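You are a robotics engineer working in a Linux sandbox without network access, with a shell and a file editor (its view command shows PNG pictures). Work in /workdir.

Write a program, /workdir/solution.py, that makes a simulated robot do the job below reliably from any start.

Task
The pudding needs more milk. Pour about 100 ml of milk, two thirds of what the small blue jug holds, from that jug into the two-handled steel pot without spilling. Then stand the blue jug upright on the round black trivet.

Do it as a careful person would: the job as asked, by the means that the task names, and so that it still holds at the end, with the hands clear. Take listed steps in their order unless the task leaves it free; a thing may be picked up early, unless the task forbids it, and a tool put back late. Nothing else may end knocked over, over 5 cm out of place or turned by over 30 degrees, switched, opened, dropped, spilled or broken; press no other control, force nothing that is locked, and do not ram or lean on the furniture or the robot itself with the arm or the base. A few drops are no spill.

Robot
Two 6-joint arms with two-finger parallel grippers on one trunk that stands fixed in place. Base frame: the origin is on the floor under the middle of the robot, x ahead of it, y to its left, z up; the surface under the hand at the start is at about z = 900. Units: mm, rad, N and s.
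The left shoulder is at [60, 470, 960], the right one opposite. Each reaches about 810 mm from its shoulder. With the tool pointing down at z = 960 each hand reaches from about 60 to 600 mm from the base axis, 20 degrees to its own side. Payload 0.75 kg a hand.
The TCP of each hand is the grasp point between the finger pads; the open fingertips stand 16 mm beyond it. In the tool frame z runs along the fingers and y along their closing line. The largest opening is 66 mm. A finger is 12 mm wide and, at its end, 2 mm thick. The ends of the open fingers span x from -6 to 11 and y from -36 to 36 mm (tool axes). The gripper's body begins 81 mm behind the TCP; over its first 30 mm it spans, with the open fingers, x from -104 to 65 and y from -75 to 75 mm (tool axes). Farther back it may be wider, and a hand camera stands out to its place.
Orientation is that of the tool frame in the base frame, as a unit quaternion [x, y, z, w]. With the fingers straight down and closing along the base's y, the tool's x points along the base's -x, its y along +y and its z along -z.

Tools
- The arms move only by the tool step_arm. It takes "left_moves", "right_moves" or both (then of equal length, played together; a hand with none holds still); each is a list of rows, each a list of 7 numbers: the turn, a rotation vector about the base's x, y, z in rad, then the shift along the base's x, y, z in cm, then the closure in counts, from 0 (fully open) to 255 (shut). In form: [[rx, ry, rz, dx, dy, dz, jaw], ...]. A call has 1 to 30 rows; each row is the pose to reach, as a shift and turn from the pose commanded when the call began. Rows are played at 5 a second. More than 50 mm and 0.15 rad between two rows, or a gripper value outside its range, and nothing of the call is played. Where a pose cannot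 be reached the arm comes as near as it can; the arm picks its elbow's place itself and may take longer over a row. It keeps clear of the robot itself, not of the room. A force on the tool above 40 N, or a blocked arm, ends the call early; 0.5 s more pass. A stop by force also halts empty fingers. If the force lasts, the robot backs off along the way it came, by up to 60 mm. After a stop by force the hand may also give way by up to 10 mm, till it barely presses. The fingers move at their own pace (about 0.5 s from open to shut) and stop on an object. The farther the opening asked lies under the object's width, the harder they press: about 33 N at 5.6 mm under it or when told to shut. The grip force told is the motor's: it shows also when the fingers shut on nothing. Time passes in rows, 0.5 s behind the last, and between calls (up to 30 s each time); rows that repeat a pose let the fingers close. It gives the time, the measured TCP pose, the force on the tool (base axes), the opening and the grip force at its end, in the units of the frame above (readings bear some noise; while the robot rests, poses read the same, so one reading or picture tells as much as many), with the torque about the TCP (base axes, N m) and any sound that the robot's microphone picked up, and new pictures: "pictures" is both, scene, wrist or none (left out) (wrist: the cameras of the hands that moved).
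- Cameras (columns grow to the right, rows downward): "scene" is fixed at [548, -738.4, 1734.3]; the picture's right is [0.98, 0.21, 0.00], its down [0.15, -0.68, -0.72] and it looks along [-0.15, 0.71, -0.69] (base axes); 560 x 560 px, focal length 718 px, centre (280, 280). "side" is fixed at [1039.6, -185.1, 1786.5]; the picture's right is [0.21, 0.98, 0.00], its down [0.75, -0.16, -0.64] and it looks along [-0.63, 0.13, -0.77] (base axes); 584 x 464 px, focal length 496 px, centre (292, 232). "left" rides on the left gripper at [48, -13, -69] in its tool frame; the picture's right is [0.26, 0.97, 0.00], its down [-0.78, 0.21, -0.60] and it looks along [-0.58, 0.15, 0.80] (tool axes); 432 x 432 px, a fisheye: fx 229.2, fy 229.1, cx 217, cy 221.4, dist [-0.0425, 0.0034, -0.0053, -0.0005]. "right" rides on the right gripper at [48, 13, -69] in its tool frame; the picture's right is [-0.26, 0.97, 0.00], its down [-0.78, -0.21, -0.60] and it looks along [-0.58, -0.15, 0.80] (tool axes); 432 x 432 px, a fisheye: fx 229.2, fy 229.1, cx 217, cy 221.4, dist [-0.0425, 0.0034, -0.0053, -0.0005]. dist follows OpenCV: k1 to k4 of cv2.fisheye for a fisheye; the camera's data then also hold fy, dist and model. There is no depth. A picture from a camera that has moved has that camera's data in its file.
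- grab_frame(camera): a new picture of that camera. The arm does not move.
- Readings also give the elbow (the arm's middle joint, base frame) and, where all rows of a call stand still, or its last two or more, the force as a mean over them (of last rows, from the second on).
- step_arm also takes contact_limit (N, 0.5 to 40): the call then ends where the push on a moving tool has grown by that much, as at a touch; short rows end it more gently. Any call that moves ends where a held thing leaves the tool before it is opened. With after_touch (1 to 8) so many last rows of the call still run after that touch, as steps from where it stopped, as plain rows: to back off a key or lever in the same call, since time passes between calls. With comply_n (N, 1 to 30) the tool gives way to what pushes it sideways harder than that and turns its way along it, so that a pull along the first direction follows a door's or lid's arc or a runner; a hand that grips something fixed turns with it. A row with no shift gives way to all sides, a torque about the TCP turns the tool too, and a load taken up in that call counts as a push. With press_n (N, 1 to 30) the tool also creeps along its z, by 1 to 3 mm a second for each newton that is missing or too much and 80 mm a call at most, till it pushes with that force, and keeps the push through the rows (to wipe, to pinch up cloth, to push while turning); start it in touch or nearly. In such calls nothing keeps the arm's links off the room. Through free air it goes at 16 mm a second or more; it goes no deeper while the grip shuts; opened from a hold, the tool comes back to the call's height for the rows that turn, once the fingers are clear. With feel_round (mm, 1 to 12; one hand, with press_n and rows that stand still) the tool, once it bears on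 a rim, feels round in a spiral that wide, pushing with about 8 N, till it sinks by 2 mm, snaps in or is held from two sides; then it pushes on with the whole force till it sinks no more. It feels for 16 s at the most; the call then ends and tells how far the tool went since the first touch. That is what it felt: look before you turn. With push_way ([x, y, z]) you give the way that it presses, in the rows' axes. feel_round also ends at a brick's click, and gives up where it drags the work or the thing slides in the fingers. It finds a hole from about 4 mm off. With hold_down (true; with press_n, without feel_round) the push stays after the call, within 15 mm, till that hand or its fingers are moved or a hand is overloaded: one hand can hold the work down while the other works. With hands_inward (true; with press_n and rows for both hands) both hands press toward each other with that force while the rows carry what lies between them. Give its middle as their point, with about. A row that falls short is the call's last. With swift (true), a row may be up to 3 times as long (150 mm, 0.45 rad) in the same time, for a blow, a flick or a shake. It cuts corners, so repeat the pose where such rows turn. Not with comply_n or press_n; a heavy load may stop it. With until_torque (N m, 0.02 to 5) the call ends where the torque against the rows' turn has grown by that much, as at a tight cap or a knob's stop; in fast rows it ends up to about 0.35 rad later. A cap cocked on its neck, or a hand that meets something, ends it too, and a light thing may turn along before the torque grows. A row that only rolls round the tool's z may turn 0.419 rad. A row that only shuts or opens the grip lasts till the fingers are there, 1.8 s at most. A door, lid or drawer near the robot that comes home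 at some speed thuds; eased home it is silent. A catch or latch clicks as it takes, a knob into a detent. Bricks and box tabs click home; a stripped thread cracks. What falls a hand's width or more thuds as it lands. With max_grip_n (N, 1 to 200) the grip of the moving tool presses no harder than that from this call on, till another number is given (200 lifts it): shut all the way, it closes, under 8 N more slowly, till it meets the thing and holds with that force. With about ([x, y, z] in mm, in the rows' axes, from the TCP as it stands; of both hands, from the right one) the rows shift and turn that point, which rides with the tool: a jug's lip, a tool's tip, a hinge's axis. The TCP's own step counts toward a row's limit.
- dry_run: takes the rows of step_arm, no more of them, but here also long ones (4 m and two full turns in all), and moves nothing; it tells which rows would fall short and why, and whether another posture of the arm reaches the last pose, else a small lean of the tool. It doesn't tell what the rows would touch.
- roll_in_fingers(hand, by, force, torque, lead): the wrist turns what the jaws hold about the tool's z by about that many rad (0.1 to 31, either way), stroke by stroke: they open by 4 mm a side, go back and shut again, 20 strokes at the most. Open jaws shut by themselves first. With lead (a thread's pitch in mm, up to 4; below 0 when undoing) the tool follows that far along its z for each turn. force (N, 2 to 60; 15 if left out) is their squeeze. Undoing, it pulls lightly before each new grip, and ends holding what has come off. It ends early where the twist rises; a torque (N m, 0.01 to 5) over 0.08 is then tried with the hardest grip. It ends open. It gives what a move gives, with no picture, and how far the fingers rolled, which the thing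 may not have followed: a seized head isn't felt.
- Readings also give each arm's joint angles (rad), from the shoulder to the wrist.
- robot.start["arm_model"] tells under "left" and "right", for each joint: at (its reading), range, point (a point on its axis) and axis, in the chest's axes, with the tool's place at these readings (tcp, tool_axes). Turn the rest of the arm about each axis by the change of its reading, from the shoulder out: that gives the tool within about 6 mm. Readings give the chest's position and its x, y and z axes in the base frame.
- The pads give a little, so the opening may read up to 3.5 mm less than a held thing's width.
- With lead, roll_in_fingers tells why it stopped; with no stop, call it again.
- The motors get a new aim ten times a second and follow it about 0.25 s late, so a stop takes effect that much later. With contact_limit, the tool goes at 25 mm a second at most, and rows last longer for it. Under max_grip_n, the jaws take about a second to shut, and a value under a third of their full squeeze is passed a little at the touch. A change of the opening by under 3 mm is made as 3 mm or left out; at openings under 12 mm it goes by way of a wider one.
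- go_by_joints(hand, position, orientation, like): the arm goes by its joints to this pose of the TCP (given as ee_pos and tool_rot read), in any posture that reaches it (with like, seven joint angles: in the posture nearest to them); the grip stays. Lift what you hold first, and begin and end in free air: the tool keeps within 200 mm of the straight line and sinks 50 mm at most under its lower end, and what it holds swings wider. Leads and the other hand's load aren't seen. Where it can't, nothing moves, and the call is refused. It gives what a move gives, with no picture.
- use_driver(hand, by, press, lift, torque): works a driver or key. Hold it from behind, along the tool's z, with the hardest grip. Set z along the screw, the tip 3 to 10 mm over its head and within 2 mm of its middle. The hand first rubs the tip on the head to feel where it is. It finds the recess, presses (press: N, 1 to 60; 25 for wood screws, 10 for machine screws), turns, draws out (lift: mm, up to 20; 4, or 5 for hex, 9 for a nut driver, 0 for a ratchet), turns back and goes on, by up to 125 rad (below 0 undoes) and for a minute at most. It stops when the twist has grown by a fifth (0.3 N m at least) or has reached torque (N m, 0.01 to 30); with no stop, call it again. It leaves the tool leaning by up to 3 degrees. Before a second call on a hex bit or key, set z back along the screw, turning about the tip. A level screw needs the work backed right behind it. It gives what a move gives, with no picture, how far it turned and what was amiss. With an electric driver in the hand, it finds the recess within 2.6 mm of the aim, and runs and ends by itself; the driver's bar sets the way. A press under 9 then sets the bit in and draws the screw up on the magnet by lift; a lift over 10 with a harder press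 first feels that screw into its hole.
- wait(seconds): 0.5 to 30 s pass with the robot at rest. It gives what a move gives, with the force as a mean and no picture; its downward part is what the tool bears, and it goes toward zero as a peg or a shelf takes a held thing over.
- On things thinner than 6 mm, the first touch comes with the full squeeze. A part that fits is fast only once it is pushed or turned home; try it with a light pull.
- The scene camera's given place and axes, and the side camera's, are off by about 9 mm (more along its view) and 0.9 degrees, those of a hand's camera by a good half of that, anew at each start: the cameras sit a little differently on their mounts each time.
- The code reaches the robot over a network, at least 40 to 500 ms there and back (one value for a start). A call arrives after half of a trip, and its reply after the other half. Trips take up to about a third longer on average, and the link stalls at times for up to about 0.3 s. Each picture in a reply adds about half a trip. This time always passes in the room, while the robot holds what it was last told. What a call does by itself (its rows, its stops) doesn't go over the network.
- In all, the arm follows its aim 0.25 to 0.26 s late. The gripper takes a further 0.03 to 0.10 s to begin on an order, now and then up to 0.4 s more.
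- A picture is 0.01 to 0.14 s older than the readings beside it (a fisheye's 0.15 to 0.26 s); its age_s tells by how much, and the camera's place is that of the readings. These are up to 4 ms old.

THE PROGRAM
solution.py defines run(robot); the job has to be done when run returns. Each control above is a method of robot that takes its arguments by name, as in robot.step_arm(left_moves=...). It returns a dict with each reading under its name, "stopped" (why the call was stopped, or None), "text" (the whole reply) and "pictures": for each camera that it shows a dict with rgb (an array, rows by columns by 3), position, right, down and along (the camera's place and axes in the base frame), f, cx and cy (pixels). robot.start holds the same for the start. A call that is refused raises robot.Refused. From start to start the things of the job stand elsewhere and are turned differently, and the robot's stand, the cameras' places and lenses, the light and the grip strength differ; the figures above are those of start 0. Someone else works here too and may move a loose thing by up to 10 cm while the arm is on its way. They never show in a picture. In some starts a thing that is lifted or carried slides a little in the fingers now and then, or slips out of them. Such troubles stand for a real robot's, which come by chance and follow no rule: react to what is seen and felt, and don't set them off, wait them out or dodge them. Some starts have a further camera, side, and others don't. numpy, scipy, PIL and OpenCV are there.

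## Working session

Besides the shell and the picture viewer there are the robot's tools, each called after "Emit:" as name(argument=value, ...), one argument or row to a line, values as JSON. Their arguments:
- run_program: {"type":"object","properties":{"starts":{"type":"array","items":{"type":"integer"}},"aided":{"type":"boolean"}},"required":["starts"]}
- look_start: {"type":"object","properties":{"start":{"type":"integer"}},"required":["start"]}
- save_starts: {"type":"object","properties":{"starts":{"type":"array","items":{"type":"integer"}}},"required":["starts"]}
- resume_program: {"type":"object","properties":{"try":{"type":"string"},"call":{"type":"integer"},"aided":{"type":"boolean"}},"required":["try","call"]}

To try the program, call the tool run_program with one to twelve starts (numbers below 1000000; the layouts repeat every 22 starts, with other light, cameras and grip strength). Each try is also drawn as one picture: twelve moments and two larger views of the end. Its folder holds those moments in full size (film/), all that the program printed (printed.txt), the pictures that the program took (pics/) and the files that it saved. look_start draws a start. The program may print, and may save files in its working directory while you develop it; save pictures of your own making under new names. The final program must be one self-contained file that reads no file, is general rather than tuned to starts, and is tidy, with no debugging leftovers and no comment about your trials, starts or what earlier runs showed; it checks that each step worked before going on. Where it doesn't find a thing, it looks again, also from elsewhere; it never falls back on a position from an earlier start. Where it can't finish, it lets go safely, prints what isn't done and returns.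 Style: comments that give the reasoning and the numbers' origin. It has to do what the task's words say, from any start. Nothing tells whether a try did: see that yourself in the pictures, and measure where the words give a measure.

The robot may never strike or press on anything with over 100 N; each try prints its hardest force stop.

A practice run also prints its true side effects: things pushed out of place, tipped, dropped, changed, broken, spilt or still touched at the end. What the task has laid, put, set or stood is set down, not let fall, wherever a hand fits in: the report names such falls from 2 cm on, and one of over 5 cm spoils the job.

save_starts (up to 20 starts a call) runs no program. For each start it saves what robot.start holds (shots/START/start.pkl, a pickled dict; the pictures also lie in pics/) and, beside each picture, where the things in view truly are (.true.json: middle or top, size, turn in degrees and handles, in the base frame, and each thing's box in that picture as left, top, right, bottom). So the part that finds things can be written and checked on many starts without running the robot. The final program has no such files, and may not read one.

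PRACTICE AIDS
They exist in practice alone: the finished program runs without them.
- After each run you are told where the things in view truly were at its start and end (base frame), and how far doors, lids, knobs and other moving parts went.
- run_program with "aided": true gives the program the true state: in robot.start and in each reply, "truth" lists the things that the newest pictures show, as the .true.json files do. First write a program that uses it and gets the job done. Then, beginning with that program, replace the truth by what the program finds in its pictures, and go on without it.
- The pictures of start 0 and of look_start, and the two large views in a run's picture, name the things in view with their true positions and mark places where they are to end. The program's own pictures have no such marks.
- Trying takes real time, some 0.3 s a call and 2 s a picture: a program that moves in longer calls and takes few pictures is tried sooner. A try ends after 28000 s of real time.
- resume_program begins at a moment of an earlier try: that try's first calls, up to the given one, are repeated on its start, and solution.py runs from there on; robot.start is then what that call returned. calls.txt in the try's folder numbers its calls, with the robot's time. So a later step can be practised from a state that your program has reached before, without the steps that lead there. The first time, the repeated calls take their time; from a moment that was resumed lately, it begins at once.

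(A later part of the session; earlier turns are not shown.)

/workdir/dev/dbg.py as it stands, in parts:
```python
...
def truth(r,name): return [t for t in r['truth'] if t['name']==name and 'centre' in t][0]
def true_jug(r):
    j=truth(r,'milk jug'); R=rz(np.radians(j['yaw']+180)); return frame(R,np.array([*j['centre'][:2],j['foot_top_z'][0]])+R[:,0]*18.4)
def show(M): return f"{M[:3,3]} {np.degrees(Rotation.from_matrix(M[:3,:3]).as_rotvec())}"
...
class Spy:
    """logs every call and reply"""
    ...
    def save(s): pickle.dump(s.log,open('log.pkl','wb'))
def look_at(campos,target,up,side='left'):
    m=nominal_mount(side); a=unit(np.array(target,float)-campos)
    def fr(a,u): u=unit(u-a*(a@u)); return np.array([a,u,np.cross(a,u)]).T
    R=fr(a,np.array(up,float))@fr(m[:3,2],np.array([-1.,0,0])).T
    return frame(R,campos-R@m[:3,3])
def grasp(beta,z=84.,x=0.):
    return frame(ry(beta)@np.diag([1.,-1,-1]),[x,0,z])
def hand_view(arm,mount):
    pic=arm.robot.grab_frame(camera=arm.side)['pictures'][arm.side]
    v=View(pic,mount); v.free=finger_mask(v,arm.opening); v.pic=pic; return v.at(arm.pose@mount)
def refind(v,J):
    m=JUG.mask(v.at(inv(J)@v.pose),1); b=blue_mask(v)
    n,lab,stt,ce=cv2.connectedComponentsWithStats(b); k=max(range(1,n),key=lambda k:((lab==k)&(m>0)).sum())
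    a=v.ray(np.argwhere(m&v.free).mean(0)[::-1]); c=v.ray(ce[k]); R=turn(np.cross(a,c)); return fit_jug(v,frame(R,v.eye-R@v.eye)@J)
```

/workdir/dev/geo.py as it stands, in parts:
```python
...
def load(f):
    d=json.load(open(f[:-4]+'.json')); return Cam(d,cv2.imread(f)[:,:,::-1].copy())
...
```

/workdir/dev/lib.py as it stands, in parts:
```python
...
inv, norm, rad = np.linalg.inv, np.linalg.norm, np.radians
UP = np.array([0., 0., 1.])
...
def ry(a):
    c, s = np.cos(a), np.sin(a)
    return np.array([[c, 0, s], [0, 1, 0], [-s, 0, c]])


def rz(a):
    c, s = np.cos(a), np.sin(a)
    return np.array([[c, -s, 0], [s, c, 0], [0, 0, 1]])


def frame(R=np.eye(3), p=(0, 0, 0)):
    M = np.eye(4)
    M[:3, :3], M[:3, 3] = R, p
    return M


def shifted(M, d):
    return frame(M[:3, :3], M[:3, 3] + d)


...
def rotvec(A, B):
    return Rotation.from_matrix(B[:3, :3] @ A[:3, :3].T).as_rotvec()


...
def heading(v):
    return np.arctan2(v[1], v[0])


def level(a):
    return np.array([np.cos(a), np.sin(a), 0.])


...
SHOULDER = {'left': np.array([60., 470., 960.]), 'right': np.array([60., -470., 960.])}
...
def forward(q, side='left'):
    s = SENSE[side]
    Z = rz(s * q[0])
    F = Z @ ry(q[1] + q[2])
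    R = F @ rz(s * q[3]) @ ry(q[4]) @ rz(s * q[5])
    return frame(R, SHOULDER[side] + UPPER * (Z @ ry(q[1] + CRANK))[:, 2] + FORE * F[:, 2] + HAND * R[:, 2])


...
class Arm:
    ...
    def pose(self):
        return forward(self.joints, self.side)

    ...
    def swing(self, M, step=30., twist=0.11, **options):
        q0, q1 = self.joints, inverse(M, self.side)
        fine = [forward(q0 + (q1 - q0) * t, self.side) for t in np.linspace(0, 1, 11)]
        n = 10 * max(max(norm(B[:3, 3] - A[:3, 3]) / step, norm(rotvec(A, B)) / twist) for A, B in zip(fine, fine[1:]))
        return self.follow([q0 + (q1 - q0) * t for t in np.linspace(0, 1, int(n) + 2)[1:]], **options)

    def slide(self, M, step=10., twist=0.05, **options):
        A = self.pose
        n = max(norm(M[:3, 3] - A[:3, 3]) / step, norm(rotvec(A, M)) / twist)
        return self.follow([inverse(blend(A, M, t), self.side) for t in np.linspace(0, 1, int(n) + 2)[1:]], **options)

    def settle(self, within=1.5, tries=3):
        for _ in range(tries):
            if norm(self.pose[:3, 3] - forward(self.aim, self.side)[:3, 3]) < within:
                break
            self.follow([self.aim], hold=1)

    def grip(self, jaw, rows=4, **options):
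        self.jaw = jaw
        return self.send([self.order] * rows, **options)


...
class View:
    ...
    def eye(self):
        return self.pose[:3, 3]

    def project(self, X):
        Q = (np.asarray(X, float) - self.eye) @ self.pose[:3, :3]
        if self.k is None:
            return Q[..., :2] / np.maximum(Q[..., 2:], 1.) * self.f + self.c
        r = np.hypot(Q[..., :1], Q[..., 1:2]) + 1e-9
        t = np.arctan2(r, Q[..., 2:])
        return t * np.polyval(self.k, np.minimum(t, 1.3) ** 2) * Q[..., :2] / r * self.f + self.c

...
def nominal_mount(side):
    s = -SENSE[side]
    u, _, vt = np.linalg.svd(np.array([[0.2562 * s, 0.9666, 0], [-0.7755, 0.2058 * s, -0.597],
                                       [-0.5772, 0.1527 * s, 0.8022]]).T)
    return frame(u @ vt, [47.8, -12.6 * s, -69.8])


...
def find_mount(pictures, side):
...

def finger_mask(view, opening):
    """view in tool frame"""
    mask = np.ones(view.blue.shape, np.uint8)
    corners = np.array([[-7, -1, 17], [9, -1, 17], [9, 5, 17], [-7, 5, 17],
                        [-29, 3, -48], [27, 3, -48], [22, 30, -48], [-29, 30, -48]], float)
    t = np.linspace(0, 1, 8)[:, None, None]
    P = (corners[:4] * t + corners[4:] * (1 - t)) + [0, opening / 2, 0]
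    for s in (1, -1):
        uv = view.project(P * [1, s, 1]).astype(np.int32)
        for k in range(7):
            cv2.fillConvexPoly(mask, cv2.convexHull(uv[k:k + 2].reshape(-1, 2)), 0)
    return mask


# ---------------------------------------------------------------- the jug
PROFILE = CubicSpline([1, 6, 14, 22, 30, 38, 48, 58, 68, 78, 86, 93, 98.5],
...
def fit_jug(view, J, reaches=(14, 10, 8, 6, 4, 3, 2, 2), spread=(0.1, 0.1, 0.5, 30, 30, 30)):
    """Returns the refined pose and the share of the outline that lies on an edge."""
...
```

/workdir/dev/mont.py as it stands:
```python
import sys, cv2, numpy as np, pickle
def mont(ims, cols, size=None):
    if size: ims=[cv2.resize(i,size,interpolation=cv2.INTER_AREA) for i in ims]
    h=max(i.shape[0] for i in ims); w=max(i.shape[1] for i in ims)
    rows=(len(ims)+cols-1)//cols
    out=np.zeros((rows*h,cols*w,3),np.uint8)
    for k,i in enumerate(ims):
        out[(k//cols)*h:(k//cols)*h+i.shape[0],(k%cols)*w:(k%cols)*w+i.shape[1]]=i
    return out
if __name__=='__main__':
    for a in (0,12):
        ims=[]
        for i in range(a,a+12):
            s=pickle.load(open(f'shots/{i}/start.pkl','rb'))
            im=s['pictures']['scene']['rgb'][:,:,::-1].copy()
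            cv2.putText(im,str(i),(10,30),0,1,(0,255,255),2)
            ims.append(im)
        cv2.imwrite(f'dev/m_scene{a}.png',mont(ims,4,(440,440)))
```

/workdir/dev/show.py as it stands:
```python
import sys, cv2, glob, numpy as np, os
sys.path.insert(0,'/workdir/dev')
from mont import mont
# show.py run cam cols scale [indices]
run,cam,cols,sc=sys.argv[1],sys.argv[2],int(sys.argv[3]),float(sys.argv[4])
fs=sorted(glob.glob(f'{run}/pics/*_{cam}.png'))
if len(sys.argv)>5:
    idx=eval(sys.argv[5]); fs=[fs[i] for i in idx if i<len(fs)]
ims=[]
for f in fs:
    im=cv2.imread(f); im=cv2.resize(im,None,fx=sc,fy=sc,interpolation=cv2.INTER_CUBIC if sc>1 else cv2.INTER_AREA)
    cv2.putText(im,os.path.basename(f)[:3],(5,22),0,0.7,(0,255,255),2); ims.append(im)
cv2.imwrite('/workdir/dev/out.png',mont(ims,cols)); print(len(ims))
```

View /workdir/dev/out.png

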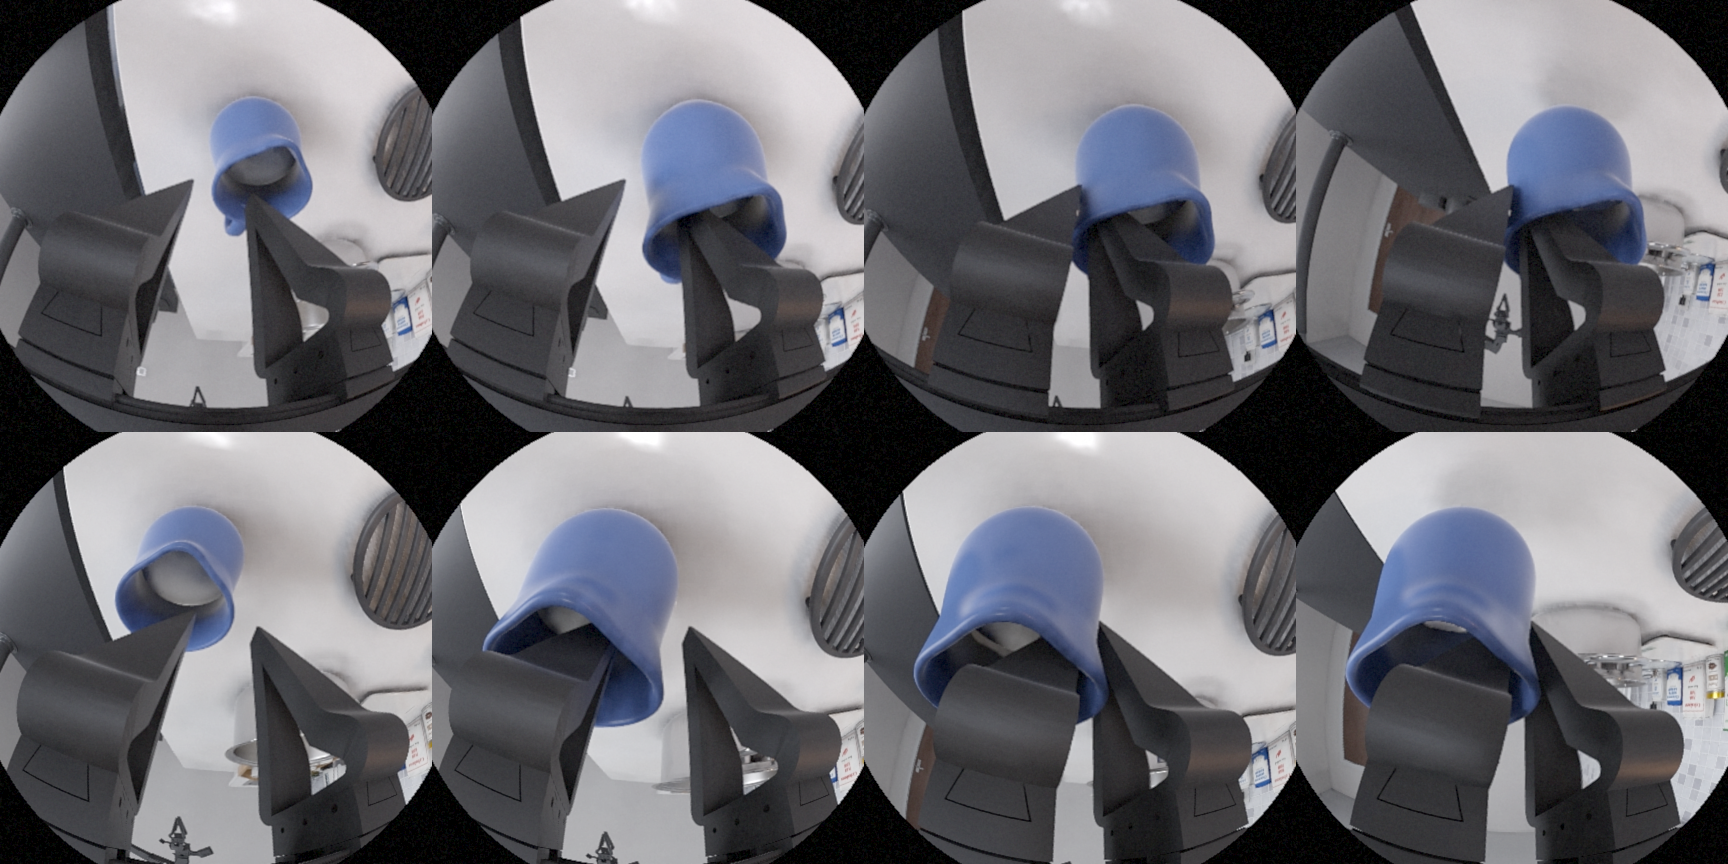

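```bash
cd /workdir; python3 - <<'E'
s=open('dev/lib.py').read()
i=s.index('def finger_mask'); j=s.index('# ---------------------------------------------------------------- the jug')
s=s[:i]+'''FINGER_HULL = np.array([[17, -7, 9, 5], [-30, -21, 19, 24], [-44, -26, 24, 36], [-62, -30, 24, 36]], float)


def finger_mask(view, opening):
    """view in tool frame"""
    mask = np.ones(view.blue.shape, np.uint8)
    z = np.linspace(-62, 17, 20)
    x0, x1, y = (np.interp(z, FINGER_HULL[::-1, 0], FINGER_HULL[::-1, k]) for k in (1, 2, 3))
    t = np.linspace(0, 1, 4)[:, None]
    P = np.concatenate([np.stack(np.broadcast_arrays(x, t * (y + 1) - 1 + opening / 2, z), -1) for x in (x0, x1)])
    for s in (1, -1):
        uv = view.project(P * [1, s, 1]).astype(np.int32)
        for k in range(len(z) - 1):
            cv2.fillConvexPoly(mask, cv2.convexHull(uv[:, k:k + 2].reshape(-1, 2)), 0)
    return mask


'''+s[j:]
open('dev/lib.py','w').write(s)
E
cat > solution.py <<'E'
import sys, os; sys.path.insert(0,'/workdir/dev')
from dbg import *
def run(robot):
    robot=Spy(robot)
    try: go(robot)
    finally: robot.save()
def go(robot):
    say=robot.say; st=int(os.getcwd().split('start')[1])
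    L=Arm(robot,'left'); R=Arm(robot,'right'); J=true_jug(robot.start); pot=np.array(truth(robot.start,'steel pot')['centre']); triv=np.array(truth(robot.start,'trivet')['centre'])
    G=grasp(rad(20)); mount=nominal_mount('left')
    pics=[robot.start['pictures']['left']]
    for off in ([40,0,130],[30,0,75]):
        L.swing(J@shifted(G,off),hold=1); L.settle(); v=hand_view(L,mount); pics.append(v.pic)
    mount,g=find_mount(pics,'left'); say('mount',mount[:3,3]-nominal_mount('left')[:3,3],g)
    v=v.at(L.pose@mount); J,g=refind(v,J); say('jug',show(J),g)
    G=shifted(grasp(rad(20),88),[0,27.5,0]); L.jaw=jaw=150
    def rel(): return show(inv(J)@L.pose@inv(frame(G[:3,:3])))
    def back(d): return J@G@frame(p=[0,0,-d])
    for d in (52,25,0):
        L.slide(back(d),step=5,hold=1); L.settle(0.8); v=hand_view(L,mount); J,g=fit_jug(v,J); say('in',rel(),round(g,2),L.reply['left_contact_force'])
    L.grip(255,rows=7,max_grip_n=200 if st==15 else 20); v=hand_view(L,mount); J,g=fit_jug(v,J); say('shut',rel(),round(g,2),L.opening,L.reply['left_finger_force'])
    H=inv(L.pose)@J
    def check(tag,keep=True):
        nonlocal H
        v=hand_view(L,mount); J1,g=fit_jug(v,L.pose@H); H1=inv(L.pose)@J1
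        if not keep: H=H1
        say(tag,'hand in jug',show(inv(H1)@inv(frame(G[:3,:3]))),round(g,2),L.opening,'read jug',(L.pose@H)[:3,3],round(np.degrees(np.arccos((L.pose@H)[2,2])),1),[(t['centre'],t['tilt']) for t in robot.log[-1][2].get('truth',[]) if t['name']=='milk jug'],L.reply['time_s'])
    L.slide(shifted(L.pose,[0,0,30]),step=5,hold=1); check('lift',False)
    L.slide(shifted(L.pose,[0,0,100]),hold=1); check('high')
    az=heading(SHOULDER['left']-pot); lip=pot*[1,1,0]+level(az)*15+[0,0,1055]
    def at(t,lip): Q=rz(az)@ry(rad(t)); return frame(Q,lip-Q@[37,0,100])
    R.swing(look_at(lip+level(az+1.57)*200+[0,0,60],lip-[0,0,20],UP,'right'))
    L.swing(at(15,lip+level(az)*130+[0,0,75])@inv(H),step=15,twist=0.06,hold=1); check('turned')
    L.slide(at(38,lip+[0,0,40])@inv(H),step=8,twist=0.03,hold=1); L.settle(); check('over')
    for t in (45,49,53,57,61,65,69):
        L.slide(at(t,lip+[0,0,max(0,(57-t)*2)])@inv(H),twist=0.015,hold=0); robot.grab_frame(camera='right'); check(f't{t}'); 
        if 'sound' in L.reply['text']: say(L.reply['text'])
    robot.grab_frame(camera='right'); robot.wait(seconds=3); robot.grab_frame(camera='right')
    L.slide(at(35,lip+[0,0,50])@inv(H),twist=0.05,hold=1); check('back')
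    L.slide(at(0,lip+level(az)*130+[0,0,75])@inv(H),hold=1); check('upright'); robot.grab_frame(camera='right')
    P=frame(rz(heading(SHOULDER['left']-triv)),[*triv[:2],918])
    L.swing(shifted(P,[-30,0,110])@inv(H),step=15,twist=0.06); L.slide(shifted(P,[0,0,25])@inv(H),hold=1); L.settle(); check('above')
    for z in (15,10,5,0,-5,-10):
        L.slide(shifted(P,[0,0,z])@inv(H),hold=2); say(z,(L.pose@H)[:3,3],L.reply['left_contact_force'],L.reply.get('left_mean force'))
    check('down'); L.grip(150); J=L.pose@H
    L.slide(L.pose@frame(p=[0,0,-50]),step=5); L.jaw=0; v=hand_view(L,mount)
    L.slide(J@shifted(grasp(rad(0)),[0,0,70]),hold=2); hand_view(L,mount)
E
```

```text
(no output)
```

Emit:
run_program(
  starts=[15,37],
  aided=true,
)

```text
start 15: the program crashed; ended at 87 s after 66 calls; force stops 0; side effects: cream jug tipped; cream jug is still touched; picture: runs/011_start15/film.png
truly, at the start (base frame, mm): milk jug middle [370.0, 233.0, 950.0], turned -103.0 degrees; steel pot middle [530.0, -20.0, 951.0], turned -90.0 degrees; trivet top [598.0, 275.0, 918.0], turned 97.0 degrees; ramekin middle [597.0, -475.0, 932.0], turned -53.0 degrees; ramekin middle [597.0, -345.0, 932.0], turned -90.0 degrees; ramekin middle [597.0, -605.0, 932.0], turned -16.0 degrees; wooden tray middle [662.0, -475.0, 931.0], turned -90.0 degrees; trivet middle [598.0, 275.0, 909.0], turned 97.0 degrees
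truly, at the end (base frame, mm): milk jug middle [562.0, -65.0, 1085.0], turned -45.0 degrees; steel pot middle [530.0, -20.0, 951.0], turned -90.0 degrees; trivet top [598.0, 275.0, 918.0], turned 97.0 degrees; kitchen scale tare button middle [701.0, -113.0, 919.0], slid to -0.0 (shut 0.0, open 2.0); kitchen scale middle [785.0, -55.0, 909.0], turned -88.0 degrees; ramekin middle [597.0, -345.0, 932.0], turned -90.0 degrees; trivet middle [598.0, 275.0, 909.0], turned 97.0 degrees; ramekin middle [727.0, -345.0, 932.0], turned 21.0 degrees; cocoa bowl middle [805.0, 170.0, 924.0], turned -85.0 degrees; ramekin middle [597.0, -475.0, 932.0], turned -53.0 degrees
truly, parts that move: top baking drawer unit drawer slides from 0 (shut) to 470 (open) mm: 0 at the start, 0 to 0 on the way, 0 at the end; oven temperature dial turns from 0 (shut) to 260 (open) degrees: 0 at the start, 0 to 0 on the way, 0 at the end; front right knob turns from 0 (shut) to 160 (open) degrees: 0 at the start, 0 to 0 on the way, 0 at the end; second baking drawer unit drawer slides from 0 (shut) to 470 (open) mm: 0 at the start, 0 to 0 on the way, 0 at the end; kitchen scale tare button slides from 0 (shut) to 2 (open) mm: -0 at the start, -0 to -0 on the way, -0 at the end
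Traceback (most recent call last):
  File "solution.py", line 5, in run
    try: go(robot)
         ~~^^^^^^^
  File "solution.py", line 40, in go
    L.slide(at(0,lip+level(az)*130+[0,0,75])@inv(H),hold=1); check('upright'); robot.grab_frame(camera='right')
    ~~~~~~~^^^^^^^^^^^^^^^^^^^^^^^^^^^^^^^^^^^^^^^^^^^^^^^^
  File "/workdir/dev/lib.py", line 153, in slide
    return self.follow([inverse(blend(A, M, t), self.side) for t in np.linspace(0, 1, int(n) + 2)[1:]], **options)
           ~~~~~~~~~~~^^^^^^^^^^^^^^^^^^^^^^^^^^^^^^^^^^^^^^^^^^^^^^^^^^^^^^^^^^^^^^^^^^^^^^^^^^^^^^^^^^^^^^^^^^^^
  File "/workdir/dev/lib.py", line 142, in follow
    return self.send(orders, **options)
           ~~~~~~~~~^^^^^^^^^^^^^^^^^^^
  File "/workdir/dev/lib.py", line 123, in send
    self.reply = self.robot.step_arm(**{self.side + '_moves': rows}, pictures='none' if orders else pictures,
                 ~~~~~~~~~~~~~~~~~~~^^^^^^^^^^^^^^^^^^^^^^^^^^^^^^^^^^^^^^^^^^^^^^^^^^^^^^^^^^^^^^^^^^^^^^^^^
  File "/workdir/dev/dbg.py", line 24, in call
    r=getattr(s._r,n)(*a,**k); s.log.append((n,k,r)); return r
Refused: row 1 steps farther than a row can; nothing moved

start 37: the program crashed; ended at 76 s after 62 calls; force stops 1, the hardest at 40 N; side effects: cream jug tipped; cream jug is still touched; picture: runs/011_start37/film.png
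truly, at the start (base frame, mm): milk jug middle [370.0, 233.0, 950.0], turned -103.0 degrees; steel pot middle [530.0, -20.0, 951.0], turned -90.0 degrees; trivet top [598.0, 275.0, 918.0], turned 97.0 degrees; ramekin middle [597.0, -475.0, 932.0], turned -53.0 degrees; ramekin middle [597.0, -345.0, 932.0], turned -90.0 degrees; ramekin middle [597.0, -605.0, 932.0], turned -16.0 degrees; wooden tray middle [662.0, -475.0, 931.0], turned -90.0 degrees; trivet middle [598.0, 275.0, 909.0], turned 97.0 degrees
truly, at the end (base frame, mm): milk jug middle [566.0, -63.0, 1088.0], turned -43.0 degrees; steel pot middle [530.0, -20.0, 951.0], turned -90.0 degrees; trivet top [598.0, 275.0, 918.0], turned 97.0 degrees; kitchen scale tare button middle [701.0, -113.0, 919.0], slid to -0.0 (shut 0.0, open 2.0); kitchen scale middle [785.0, -55.0, 909.0], turned -88.0 degrees; ramekin middle [597.0, -345.0, 932.0], turned -90.0 degrees; top baking drawer unit drawer middle [479.0, 78.0, 779.0], slid to 0.0 (shut 0.0, open 470.0); trivet middle [598.0, 275.0, 909.0], turned 97.0 degrees; ramekin middle [727.0, -345.0, 932.0], turned 21.0 degrees; cocoa bowl middle [805.0, 170.0, 924.0], turned -85.0 degrees; ramekin middle [597.0, -475.0, 932.0], turned -53.0 degrees
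truly, parts that move: top baking drawer unit drawer slides from 0 (shut) to 470 (open) mm: 0 at the start, 0 to 0 on the way, 0 at the end; oven temperature dial turns from 0 (shut) to 260 (open) degrees: 0 at the start, 0 to 0 on the way, 0 at the end; front right knob turns from 0 (shut) to 160 (open) degrees: 0 at the start, 0 to 0 on the way, 0 at the end; second baking drawer unit drawer slides from 0 (shut) to 470 (open) mm: 0 at the start, 0 to 0 on the way, 0 at the end; kitchen scale tare button slides from 0 (shut) to 2 (open) mm: -0 at the start, -0 to -0 on the way, -0 at the end
Traceback (most recent call last):
  File "solution.py", line 5, in run
    try: go(robot)
         ~~^^^^^^^
  File "solution.py", line 40, in go
    L.slide(at(0,lip+level(az)*130+[0,0,75])@inv(H),hold=1); check('upright'); robot.grab_frame(camera='right')
    ~~~~~~~^^^^^^^^^^^^^^^^^^^^^^^^^^^^^^^^^^^^^^^^^^^^^^^^
  File "/workdir/dev/lib.py", line 153, in slide
    return self.follow([inverse(blend(A, M, t), self.side) for t in np.linspace(0, 1, int(n) + 2)[1:]], **options)
           ~~~~~~~~~~~^^^^^^^^^^^^^^^^^^^^^^^^^^^^^^^^^^^^^^^^^^^^^^^^^^^^^^^^^^^^^^^^^^^^^^^^^^^^^^^^^^^^^^^^^^^^
  File "/workdir/dev/lib.py", line 142, in follow
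    return self.send(orders, **options)
           ~~~~~~~~~^^^^^^^^^^^^^^^^^^^
  File "/workdir/dev/lib.py", line 123, in send
    self.reply = self.robot.step_arm(**{self.side + '_moves': rows}, pictures='none' if orders else pictures,
                 ~~~~~~~~~~~~~~~~~~~^^^^^^^^^^^^^^^^^^^^^^^^^^^^^^^^^^^^^^^^^^^^^^^^^^^^^^^^^^^^^^^^^^^^^^^^^
  File "/workdir/dev/dbg.py", line 24, in call
    r=getattr(s._r,n)(*a,**k); s.log.append((n,k,r)); return r
Refused: row 1 steps farther than a row can; nothing moved
```

```bash
cd /workdir; for d in runs/011_*; do echo $d; cat $d/log.txt | cut -c1-200 ; done; python3 dev/show.py runs/011_start15 right 4 1 "range(1,12)"
```

```text
runs/011_start15
10 mount [ 5.54 -2.68 -7.74] 0.9024390243902439
10 jug [372.94 247.15 900.58] [-0.8   0.3  74.98] 0.9508196721311475
15 in [ 18.02  30.03 135.41] [ 0.63 -0.64  0.19] 0.89 [0.4, -0.3, -8.9]
20 in [  6.84  27.36 111.5 ] [-0.08  0.27  0.18] 0.91 [-6.1, 3.7, -2.3]
25 in [ 0.44 27.48 85.81] [-0.13 -0.23 -0.38] 0.96 [-9.1, 4.6, -1.5]
27 shut [ 1.12 27.01 85.33] [ 4.7   0.51 -2.75] 0.91 5.3 33.0
29 lift hand in jug [ 1.15 27.1  85.47] [ 4.65  0.56 -2.54] 0.95 5.3 read jug [377.83 249.7  928.33] 3.8 [([371.0, 234.0, 977.0], 4)] 37.7
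31 high hand in jug [ 0.92 26.99 85.22] [ 4.72  0.36 -2.4 ] 0.96 5.3 read jug [ 379.16  247.63 1029.76] 4.0 [([372.0, 234.0, 1078.0], 4)] 41.3
34 turned hand in jug [ 0.55 26.98 85.49] [ 4.74  0.67 -1.67] 0.99 5.3 read jug [ 470.63   35.7  1040.23] 15.5 [([472.0, 33.0, 1094.0], 16)] 50.2
39 over hand in jug [ 1.12 27.14 85.15] [ 4.45  0.51 -2.72] 0.95 5.3 read jug [ 581.91  -74.22 1037.45] 37.7 [([567.0, -64.0, 1089.0], 38)] 58.5
42 t45 hand in jug [ 1.04 27.11 85.35] [ 4.62  0.58 -2.31] 0.98 5.3 read jug [ 586.97  -83.55 1023.06] 44.2 [([568.0, -70.0, 1073.0], 45)] 61.6
45 t49 hand in jug [ 1.06 27.09 85.31] [ 4.61  0.5  -2.43] 0.9 5.3 read jug [ 588.05  -82.3  1032.76] 49.2 [([566.0, -67.0, 1081.0], 50)] 64.5
48 t53 hand in jug [ 0.92 26.83 85.26] [ 5.04  0.13 -2.23] 0.7 5.3 read jug [ 587.92  -85.3  1034.5 ] 53.1 [([564.0, -67.0, 1081.0], 54)] 67.2
51 t57 hand in jug [ 0.31 26.38 84.76] [ 5.63 -0.35 -1.54] 0.74 5.3 read jug [ 590.93  -84.39 1032.31] 56.6 [([565.0, -65.0, 1077.0], 57)] 69.8
54 t61 hand in jug [ 0.15 26.05 84.46] [ 5.91 -0.81 -1.5 ] 0.65 5.3 read jug [ 591.77  -83.36 1033.1 ] 60.2 [([563.0, -63.0, 1073.0], 61)] 72.8
57 t65 hand in jug [ 0.01 25.91 84.26] [ 6.   -0.74 -1.45] 0.61 5.3 read jug [ 595.74  -83.2  1049.1 ] 65.1 [([564.0, -61.0, 1085.0], 65)] 75.8
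60 t69 hand in jug [-0.46 25.66 84.65] [ 6.58 -0.58 -0.35] 0.59 5.3 read jug [ 594.09  -84.35 1060.12] 69.4 [([559.0, -62.0, 1093.0], 70)] 78.6
65 back hand in jug [ 0.14 26.09 83.79] [ 5.77 -1.05 -1.75] 0.79 5.3 read jug [ 589.83  -84.72 1042.46] 58.9 [([562.0, -65.0, 1085.0], 59)] 85.9
runs/011_start37
6 mount [ 2.65 -2.94 -0.62] 0.926829268292683
6 jug [373.13 247.25 900.98] [-0.84  0.29 75.05] 0.9685863874345549
11 in [ 18.69  25.86 137.9 ] [-0.81 -0.19  0.34] 0.9 [12.9, -4.5, 5.0]
16 in [  6.93  28.07 110.99] [ 0.22  0.03 -0.58] 0.89 [-8.0, 2.7, -2.0]
21 in [ 0.86 25.82 87.34] [-0.57  0.05  0.01] 0.98 [3.2, -2.2, 6.1]
23 shut [ 1.31 26.65 85.89] [ 4.49 -1.61 -1.96] 0.88 5.1 20.9
25 lift hand in jug [ 1.51 26.86 86.05] [ 4.34 -1.56 -2.05] 0.94 5.1 read jug [379.42 248.37 930.83] 4.7 [([372.0, 235.0, 979.0], 4)] 31.6
27 high hand in jug [ 1.41 26.78 85.91] [ 4.36 -1.75 -2.07] 0.91 5.1 read jug [ 380.13  246.76 1030.07] 4.5 [([374.0, 234.0, 1078.0], 4)] 35.0
30 turned hand in jug [ 1.54 27.06 86.13] [ 4.   -1.38 -2.26] 0.92 5.1 read jug [ 468.76   34.45 1042.94] 16.0 [([470.0, 32.0, 1096.0], 17)] 43.6
35 over hand in jug [ 1.51 27.02 86.08] [ 4.07 -1.52 -2.18] 0.94 5.1 read jug [ 579.94  -74.93 1035.92] 37.3 [([567.0, -64.0, 1088.0], 38)] 51.4
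38 t45 hand in jug [ 1.4  26.93 86.05] [ 4.2  -1.52 -2.01] 0.95 5.1 read jug [ 584.24  -78.32 1022.26] 38.5 [([570.0, -68.0, 1072.0], 39)] 53.1
41 t49 hand in jug [ 1.39 26.87 85.97] [ 4.34 -1.59 -1.93] 0.92 5.1 read jug [ 590.13  -84.24 1010.58] 47.3 [([570.0, -70.0, 1058.0], 48)] 56.9
44 t53 hand in jug [ 1.38 26.77 86.22] [ 4.56 -1.57 -1.76] 0.82 5.1 read jug [ 590.51  -83.18 1032.65] 53.0 [([566.0, -66.0, 1078.0], 53)] 59.5
47 t57 hand in jug [ 1.07 26.37 85.85] [ 5.07 -1.89 -1.67] 0.76 5.1 read jug [ 591.34  -83.79 1033.17] 57.0 [([566.0, -64.0, 1076.0], 58)] 61.9
50 t61 hand in jug [ 0.39 25.73 85.32] [ 5.85 -2.49 -0.59] 0.79 5.1 read jug [ 593.66  -81.64 1035.93] 60.3 [([565.0, -62.0, 1078.0], 61)] 64.6
53 t65 hand in jug [-1.22 25.04 85.61] [ 6.56 -2.43  2.4 ] 0.67 5.1 read jug [ 595.2   -83.84 1049.7 ] 65.6 [([564.0, -62.0, 1086.0], 66)] 67.3
56 t69 hand in jug [ 0.25 25.25 85.2 ] [ 6.15 -2.77 -0.15] 0.64 5.1 read jug [ 593.04  -84.92 1057.  ] 69.2 [([560.0, -62.0, 1090.0], 69)] 69.5
61 back hand in jug [ 0.35 25.66 85.29] [ 5.83 -2.39 -0.61] 0.78 5.1 read jug [ 593.99  -84.   1047.79] 61.4 [([566.0, -63.0, 1088.0], 62)] 75.8
9
```

View /workdir/dev/out.png

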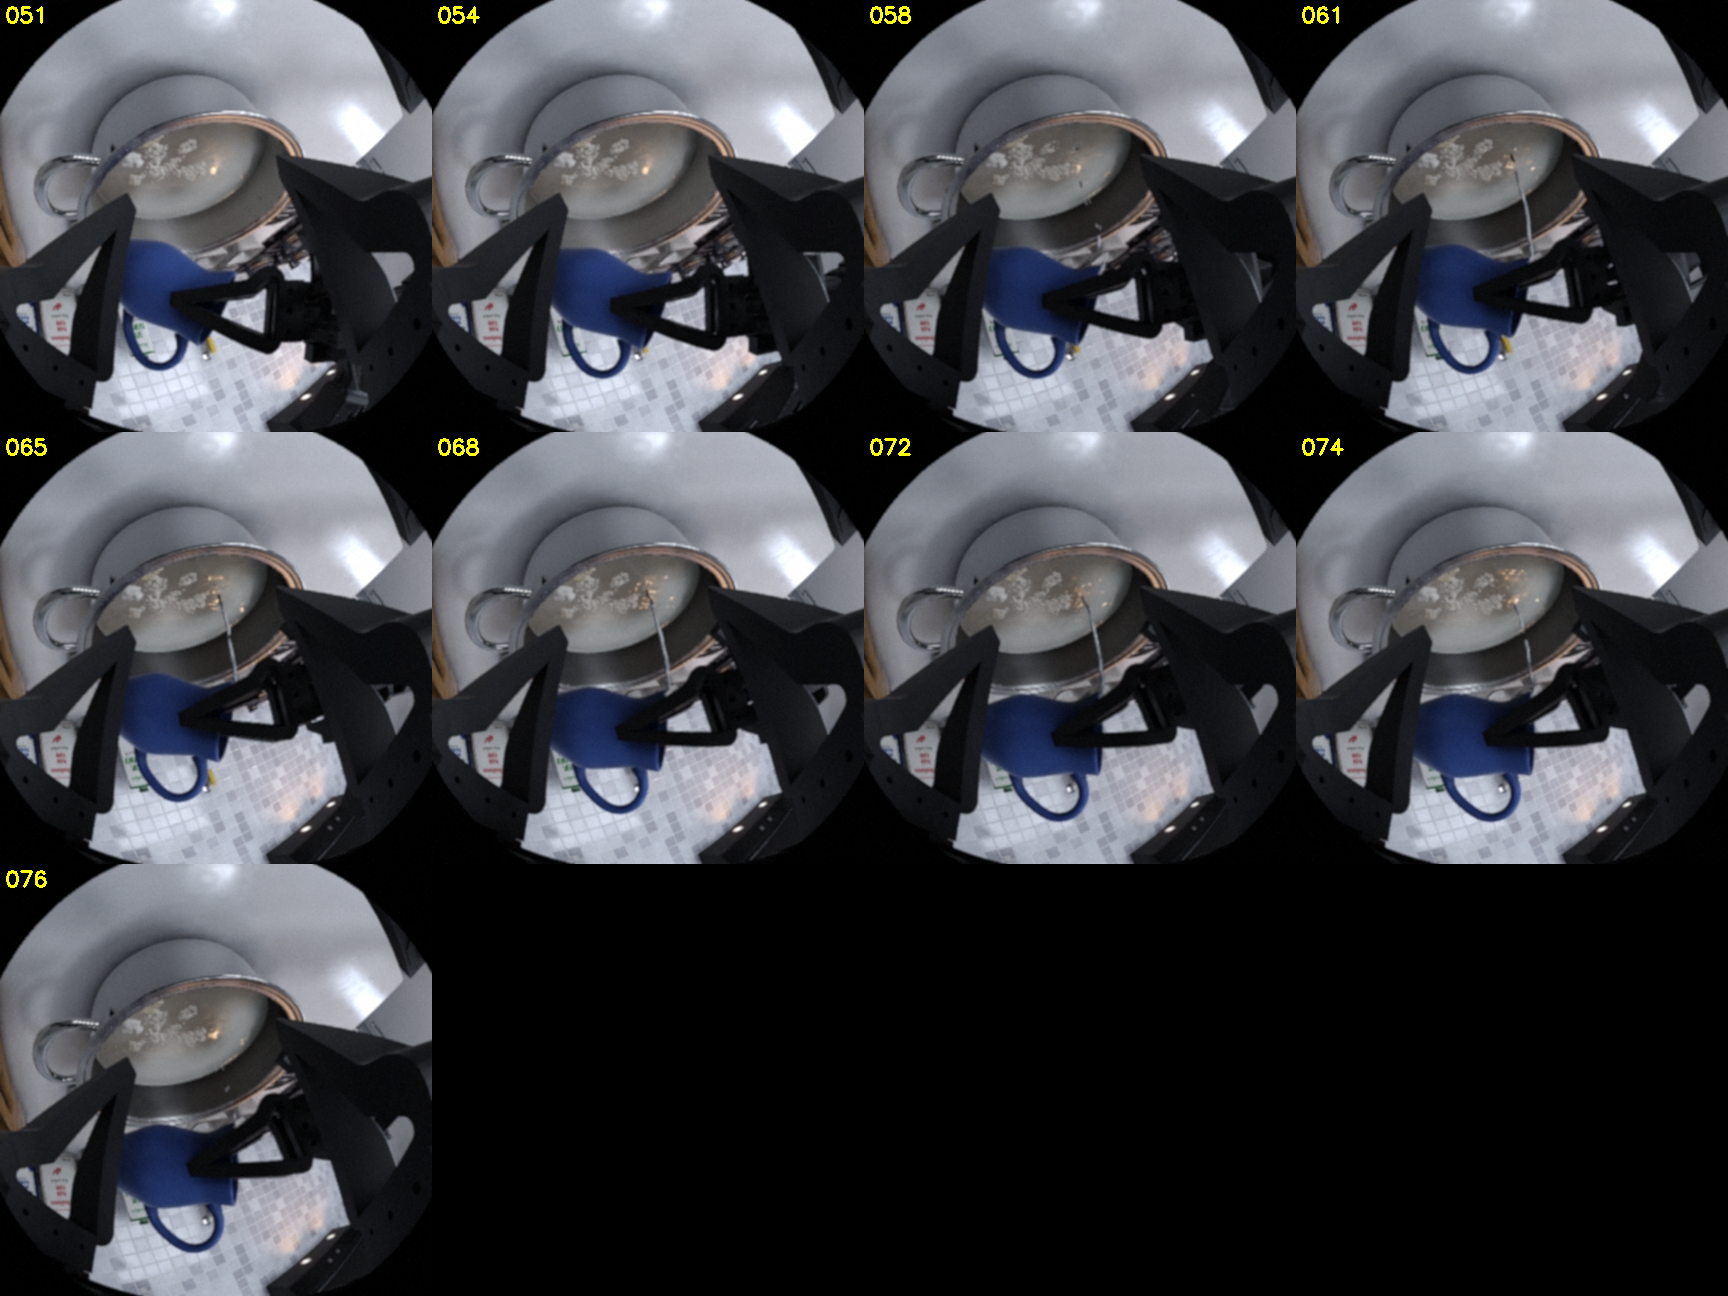

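```bash
cd /workdir/dev; python3 - <<'E'
from dbg import *
for run in ('011_start15','011_start37'):
    L=pickle.load(open(f'/workdir/runs/{run}/log.pkl','rb'))
    for i,(n,k,r) in enumerate(L):
        if i>29 and n=='step_arm' and 'left_moves' in k: print(i,len(k['left_moves']),r['time_s'],r['left_joint angles'],r['left_contact_force'],r['stopped'],[l for l in r['text'].split('\n') if not l.startswith(('left_','right_','chest','time_s','left joints'))])
print(L[0][2]['arm_model']['left'])
E
```

```text
30 12 41.3 [0.447, -0.056, 0.0, 1.501, 0.353, 1.635, -1.351] [-13.4, 5.4, -14.4] None []
33 19 50.2 [0.831, 0.367, 0.0, 0.986, 0.091, 1.159, -0.03] [-13.5, 17.5, -13.3] None []
35 18 55.0 [0.82, 0.682, 0.0, 0.717, 0.133, 0.728, -0.098] [-21.1, 21.1, -11.3] None []
36 2 56.2 [0.822, 0.688, 0.0, 0.696, 0.112, 0.744, -0.093] [-23.2, 25.4, -15.1] None []
37 2 57.4 [0.826, 0.688, 0.0, 0.696, 0.112, 0.735, -0.082] [-0.4, 1.8, -7.7] None []
38 2 58.5 [0.82, 0.688, 0.0, 0.696, 0.126, 0.745, -0.098] [2.6, -3.9, -5.7] None []
40 9 61.6 [0.824, 0.623, 0.0, 0.948, 0.197, 0.449, -0.194] [25.6, -24.3, 1.4] None []
43 6 64.5 [0.824, 0.572, 0.0, 1.075, 0.278, 0.288, -0.272] [22.7, -22.0, -0.7] None []
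46 5 67.2 [0.824, 0.555, 0.0, 1.157, 0.541, 0.169, -0.55] [22.1, -15.8, -5.1] None []
49 5 69.8 [0.824, 0.55, 0.0, 1.227, 1.321, 0.079, -1.335] [15.8, -11.4, -12.7] None []
52 6 72.8 [0.826, 0.545, 0.0, 1.292, 2.58, 0.124, -2.594] [13.7, -21.3, -7.4] None []
55 6 75.8 [0.82, 0.543, 0.0, 1.321, 2.822, 0.229, -2.838] [7.2, -9.1, 1.4] None []
58 5 78.6 [0.826, 0.543, 0.0, 1.356, 2.948, 0.333, -2.976] [5.9, -5.7, 3.0] None []
64 14 85.9 [0.827, 0.536, 0.0, 1.253, 2.0, 0.079, -2.014] [4.2, 0.1, -7.0] None ["left hand out of reach, approached as far as the arm can: row 5 (row 5: the arm can't take that pose from this posture; short by 16.0 mm and 0.087 rad)"]
31 18 48.2 [0.827, 0.712, 0.0, 0.646, 0.099, 0.806, -0.063] [-23.8, 24.2, -14.6] None []
32 2 49.2 [0.826, 0.719, 0.0, 0.616, 0.096, 0.831, -0.063] [-25.3, 26.4, -16.5] None []
33 2 50.3 [0.826, 0.723, 0.0, 0.611, 0.08, 0.822, -0.058] [-23.3, 23.9, -13.5] None []
34 2 51.4 [0.826, 0.723, 0.0, 0.611, 0.098, 0.836, -0.063] [-4.5, 3.5, -9.0] None []
36 9 53.1 [0.824, 0.71, 0.0, 0.696, 0.11, 0.744, -0.072] [-23.2, 25.8, -15.9] stopped in row 4 (left hand): the force on the tool passed its limit at 40 N (the readings are from after the stop); the commanded pose is now the measured one ['stops so far: 1, the hardest at 40 N', 'stopped in row 4 (left hand): the force on the tool passed its limit at 40 N (the readings are from after the stop); the commanded pose is now the measured one']
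39 13 56.9 [0.827, 0.614, 0.0, 1.026, 0.188, 0.36, -0.175] [24.0, -23.2, -1.0] None ['stops so far: 1, the hardest at 40 N']
42 7 59.5 [0.827, 0.56, 0.0, 1.129, 0.298, 0.216, -0.297] [21.5, -19.1, -2.8] None ['stops so far: 1, the hardest at 40 N']
45 5 61.9 [0.827, 0.546, 0.0, 1.213, 0.752, 0.091, -0.754] [20.5, -12.6, -10.2] None ['stops so far: 1, the hardest at 40 N']
48 5 64.6 [0.827, 0.538, 0.0, 1.271, 2.246, 0.066, -2.258] [10.1, -18.4, -11.0] None ['stops so far: 1, the hardest at 40 N']
51 6 67.3 [0.827, 0.536, 0.0, 1.314, 2.852, 0.183, -2.859] [14.0, -18.2, -5.6] None ['stops so far: 1, the hardest at 40 N']
54 5 69.5 [0.827, 0.534, 0.0, 1.353, 2.92, 0.281, -2.939] [5.6, -6.6, -0.1] None ['stops so far: 1, the hardest at 40 N']
60 13 75.8 [0.829, 0.534, 0.0, 1.255, 2.265, 0.065, -2.267] [3.4, 2.3, -7.2] None ["left hand out of reach, approached as far as the arm can: row 4 (row 4: the arm can't take that pose from this posture; short by 15.0 mm and 0.087 rad)", 'stops so far: 1, the hardest at 40 N']
{'at': [0.8519, -0.02147, 0.0, 1.08158, -0.00052, 2.093, 0.84928], 'range': [[-3.05433, 3.05433], [-1.81514, 1.22173], [0.0, 0.0], [0.03491, 3.10669], [-3.05433, 3.05433], [-1.8326, 2.19911], [-3.05433, 3.05433]], 'point': [[60.0, 470.0, -48.0], [60.0, 470.0, 0.0], [60.0, 470.0, 0.0], [95.0, 430.1, 301.2], [209.8, 298.8, 399.0], [267.3, 233.1, 447.9], [266.5, 234.0, 343.1]], 'axis': [[0.0, 0.0, -1.0], [0.7526, 0.6585, 0.0], [0.0, 0.0, 0.0], [0.7526, 0.6585, 0.0], [-0.5745, 0.6565, -0.4888], [0.7524, 0.6587, 0.0005], [0.0072, -0.0089, 0.9999]], 'slides': [False, False, False, False, False, False, False], 'tcp': [265.9, 234.9, 248.1], 'tool_axes': [[-1.0, 0.0015, 0.0064], [0.0016, 1.0, 0.0089], [-0.0064, 0.0089, -0.9999]]}
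```

```bash
cd /workdir/dev; cat > fric.py <<'E'
from dbg import *
def jac(q,side='left'):
    M=forward(q,side); return np.array([np.r_[(forward(q+1e-5*e,side)[:3,3]-M[:3,3])/1e-2, rotvec(M,forward(q+1e-5*e,side))/1e-5] for e in np.eye(6)]).T
if __name__=='__main__':
  for run in sys.argv[1:]:
    L=pickle.load(open(f'/workdir/runs/{run}/log.pkl','rb')); q0=np.delete(L[0][2]['left_joint angles'],2)
    for i,(n,k,r) in enumerate(L):
        if n=='step_arm' and 'left_moves' in k:
            q=np.delete(r['left_joint angles'],2); tau=jac(q).T@np.r_[r['left_contact_force'],r['left_wrist_torque']]
            if abs(q-q0).max()>0.02: print(i,q[1:3],'dq',np.sign((q-q0)*(abs(q-q0)>0.002)).astype(int),'tau',tau,'F',round(norm(r['left_contact_force'])),r['left_gripper_width'])
            q0=q
E
python3 fric.py 011_start15 011_start37
```

```text
1 [0.01 1.42] dq [-1  0  1  1 -1 -1] tau [-0.56 -0.46 -3.86  0.45 -2.31  0.07] F 15 66.0
2 [0.   1.44] dq [ 1 -1  1 -1 -1  1] tau [-1.28 -0.44 -4.58  0.38 -2.9  -0.02] F 18 66.0
6 [-0.01  1.63] dq [ 1 -1  1  1 -1 -1] tau [-1.15 -0.51 -4.86  0.31 -2.87  0.04] F 17 66.0
11 [-0.08  1.78] dq [ 1 -1  1  1 -1 -1] tau [-1.48  0.01 -4.3   0.11 -2.64  0.07] F 15 26.9
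16 [-0.06  1.84] dq [ 1  1  1  1 -1 -1] tau [-0.42 -2.03 -2.5   0.23 -0.26  0.03] F 8 26.9
21 [-0.04  1.89] dq [ 1  1  1  1 -1 -1] tau [-0.53 -1.95 -2.33  0.24 -0.21 -0.01] F 7 26.9
28 [-0.04  1.83] dq [ 0 -1 -1 -1  1  1] tau [-0.04  4.65  3.61 -0.69 -0.43  0.04] F 14 5.3
30 [-0.06  1.5 ] dq [ 1 -1 -1 -1  1  1] tau [ 1.24  2.66  6.4  -0.81  2.85  0.  ] F 20 5.3
33 [0.37 0.99] dq [ 1  1 -1 -1 -1  1] tau [-0.59  4.5   8.02 -0.3   5.55  0.05] F 26 5.3
35 [0.68 0.72] dq [-1  1 -1  1 -1 -1] tau [1.24 4.17 7.32 0.09 5.55 0.1 ] F 32 5.3
36 [0.69 0.7 ] dq [ 1  1 -1 -1  1  1] tau [0.35 5.39 8.47 0.03 5.96 0.12] F 38 5.3
40 [0.62 0.95] dq [ 1 -1  1  1 -1 -1] tau [-2.13  3.86 -3.18  0.04 -2.89  0.2 ] F 35 5.3
43 [0.57 1.07] dq [ 0 -1  1  1 -1 -1] tau [-1.59  5.05 -2.04 -0.03 -1.67  0.05] F 32 5.3
46 [0.56 1.16] dq [ 0 -1  1  1 -1 -1] tau [-4.07  7.43  0.42 -0.06 -0.65  0.13] F 28 5.3
49 [0.55 1.23] dq [ 0 -1  1  1 -1 -1] tau [-2.64 11.32  4.39 -0.08 -0.27  0.08] F 23 5.3
52 [0.55 1.29] dq [ 1 -1  1  1  1 -1] tau [ 2.51  8.49  1.33 -0.05 -0.8   0.06] F 26 5.3
55 [0.54 1.32] dq [-1 -1  1  1  1 -1] tau [ 0.4   0.96 -1.36  0.07 -0.06  0.06] F 12 5.3
58 [0.54 1.36] dq [ 1  0  1  1  1 -1] tau [-0.55 -0.46 -1.69  0.25 -0.    0.15] F 9 5.3
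64 [0.54 1.25] dq [ 0 -1 -1 -1 -1  1] tau [-1.96  5.16  3.1   0.06 -0.86  0.13] F 8 5.3
1 [0.01 1.43] dq [-1  1  1  1 -1 -1] tau [ 0.36 -1.96 -2.17  0.61 -0.13  0.02] F 8 66.0
5 [-0.01  1.62] dq [ 1 -1  1 -1 -1 -1] tau [-1.2  -0.26 -4.54  0.25 -2.78  0.05] F 16 66.0
7 [-0.09  1.78] dq [ 1 -1  1  1 -1 -1] tau [-1.82 -0.28 -4.57 -0.07 -2.68  0.06] F 16 27.0
10 [-0.08  1.78] dq [-1 -1  1 -1 -1 -1] tau [-1.13 -0.41 -4.39  0.4  -2.52  0.02] F 15 27.0
12 [-0.06  1.85] dq [ 1  1  1  1 -1 -1] tau [-0.52 -1.9  -2.54  0.12 -0.33 -0.07] F 8 27.0
17 [-0.04  1.9 ] dq [ 1  1  1  1 -1 -1] tau [-0.34 -2.14 -2.48  0.29 -0.2   0.03] F 8 27.0
24 [-0.06  1.83] dq [-1 -1 -1 -1  1  1] tau [ 0.29  4.57  4.05 -0.58 -0.06  0.05] F 14 5.1
26 [-0.06  1.5 ] dq [ 1 -1 -1 -1  1  1] tau [ 0.58  2.77  6.59 -1.01  2.92 -0.02] F 21 5.1
29 [0.39 0.93] dq [ 1  1 -1 -1 -1  1] tau [-0.14  5.24  8.65 -0.13  6.01  0.08] F 28 5.1
31 [0.71 0.65] dq [-1  1 -1  1 -1 -1] tau [1.29 5.83 8.68 0.18 6.59 0.11] F 37 5.1
32 [0.72 0.62] dq [ 0  1 -1 -1  1  0] tau [0.99 6.02 8.83 0.21 6.6  0.18] F 40 5.1
36 [0.71 0.7 ] dq [-1 -1  1  1 -1 -1] tau [ 0.15  6.51  9.21 -0.04  6.23  0.14] F 38 5.1
39 [0.61 1.03] dq [ 1 -1  1  1 -1 -1] tau [-1.73  4.8  -2.44 -0.05 -2.14  0.07] F 33 5.1
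42 [0.56 1.13] dq [ 0 -1  1  1 -1 -1] tau [-2.26  6.01 -0.94 -0.06 -0.96  0.06] F 29 5.1
45 [0.55 1.21] dq [ 0 -1  1  1 -1 -1] tau [-4.56 10.31  2.98 -0.06  0.04  0.11] F 26 5.1
48 [0.54 1.27] dq [ 0 -1  1  1 -1 -1] tau [ 2.96 10.39  3.51 -0.03 -0.73  0.08] F 24 5.1
51 [0.54 1.31] dq [ 0 -1  1  1  1 -1] tau [ 1.16  6.92  0.57  0.03 -0.76  0.1 ] F 24 5.1
54 [0.53 1.35] dq [ 0 -1  1  1  1 -1] tau [ 0.06  1.35 -0.64  0.18 -0.15  0.16] F 9 5.1
60 [0.53 1.25] dq [ 1  0 -1 -1 -1  1] tau [-2.59  5.04  3.43  0.08 -1.31  0.12] F 8 5.1
```

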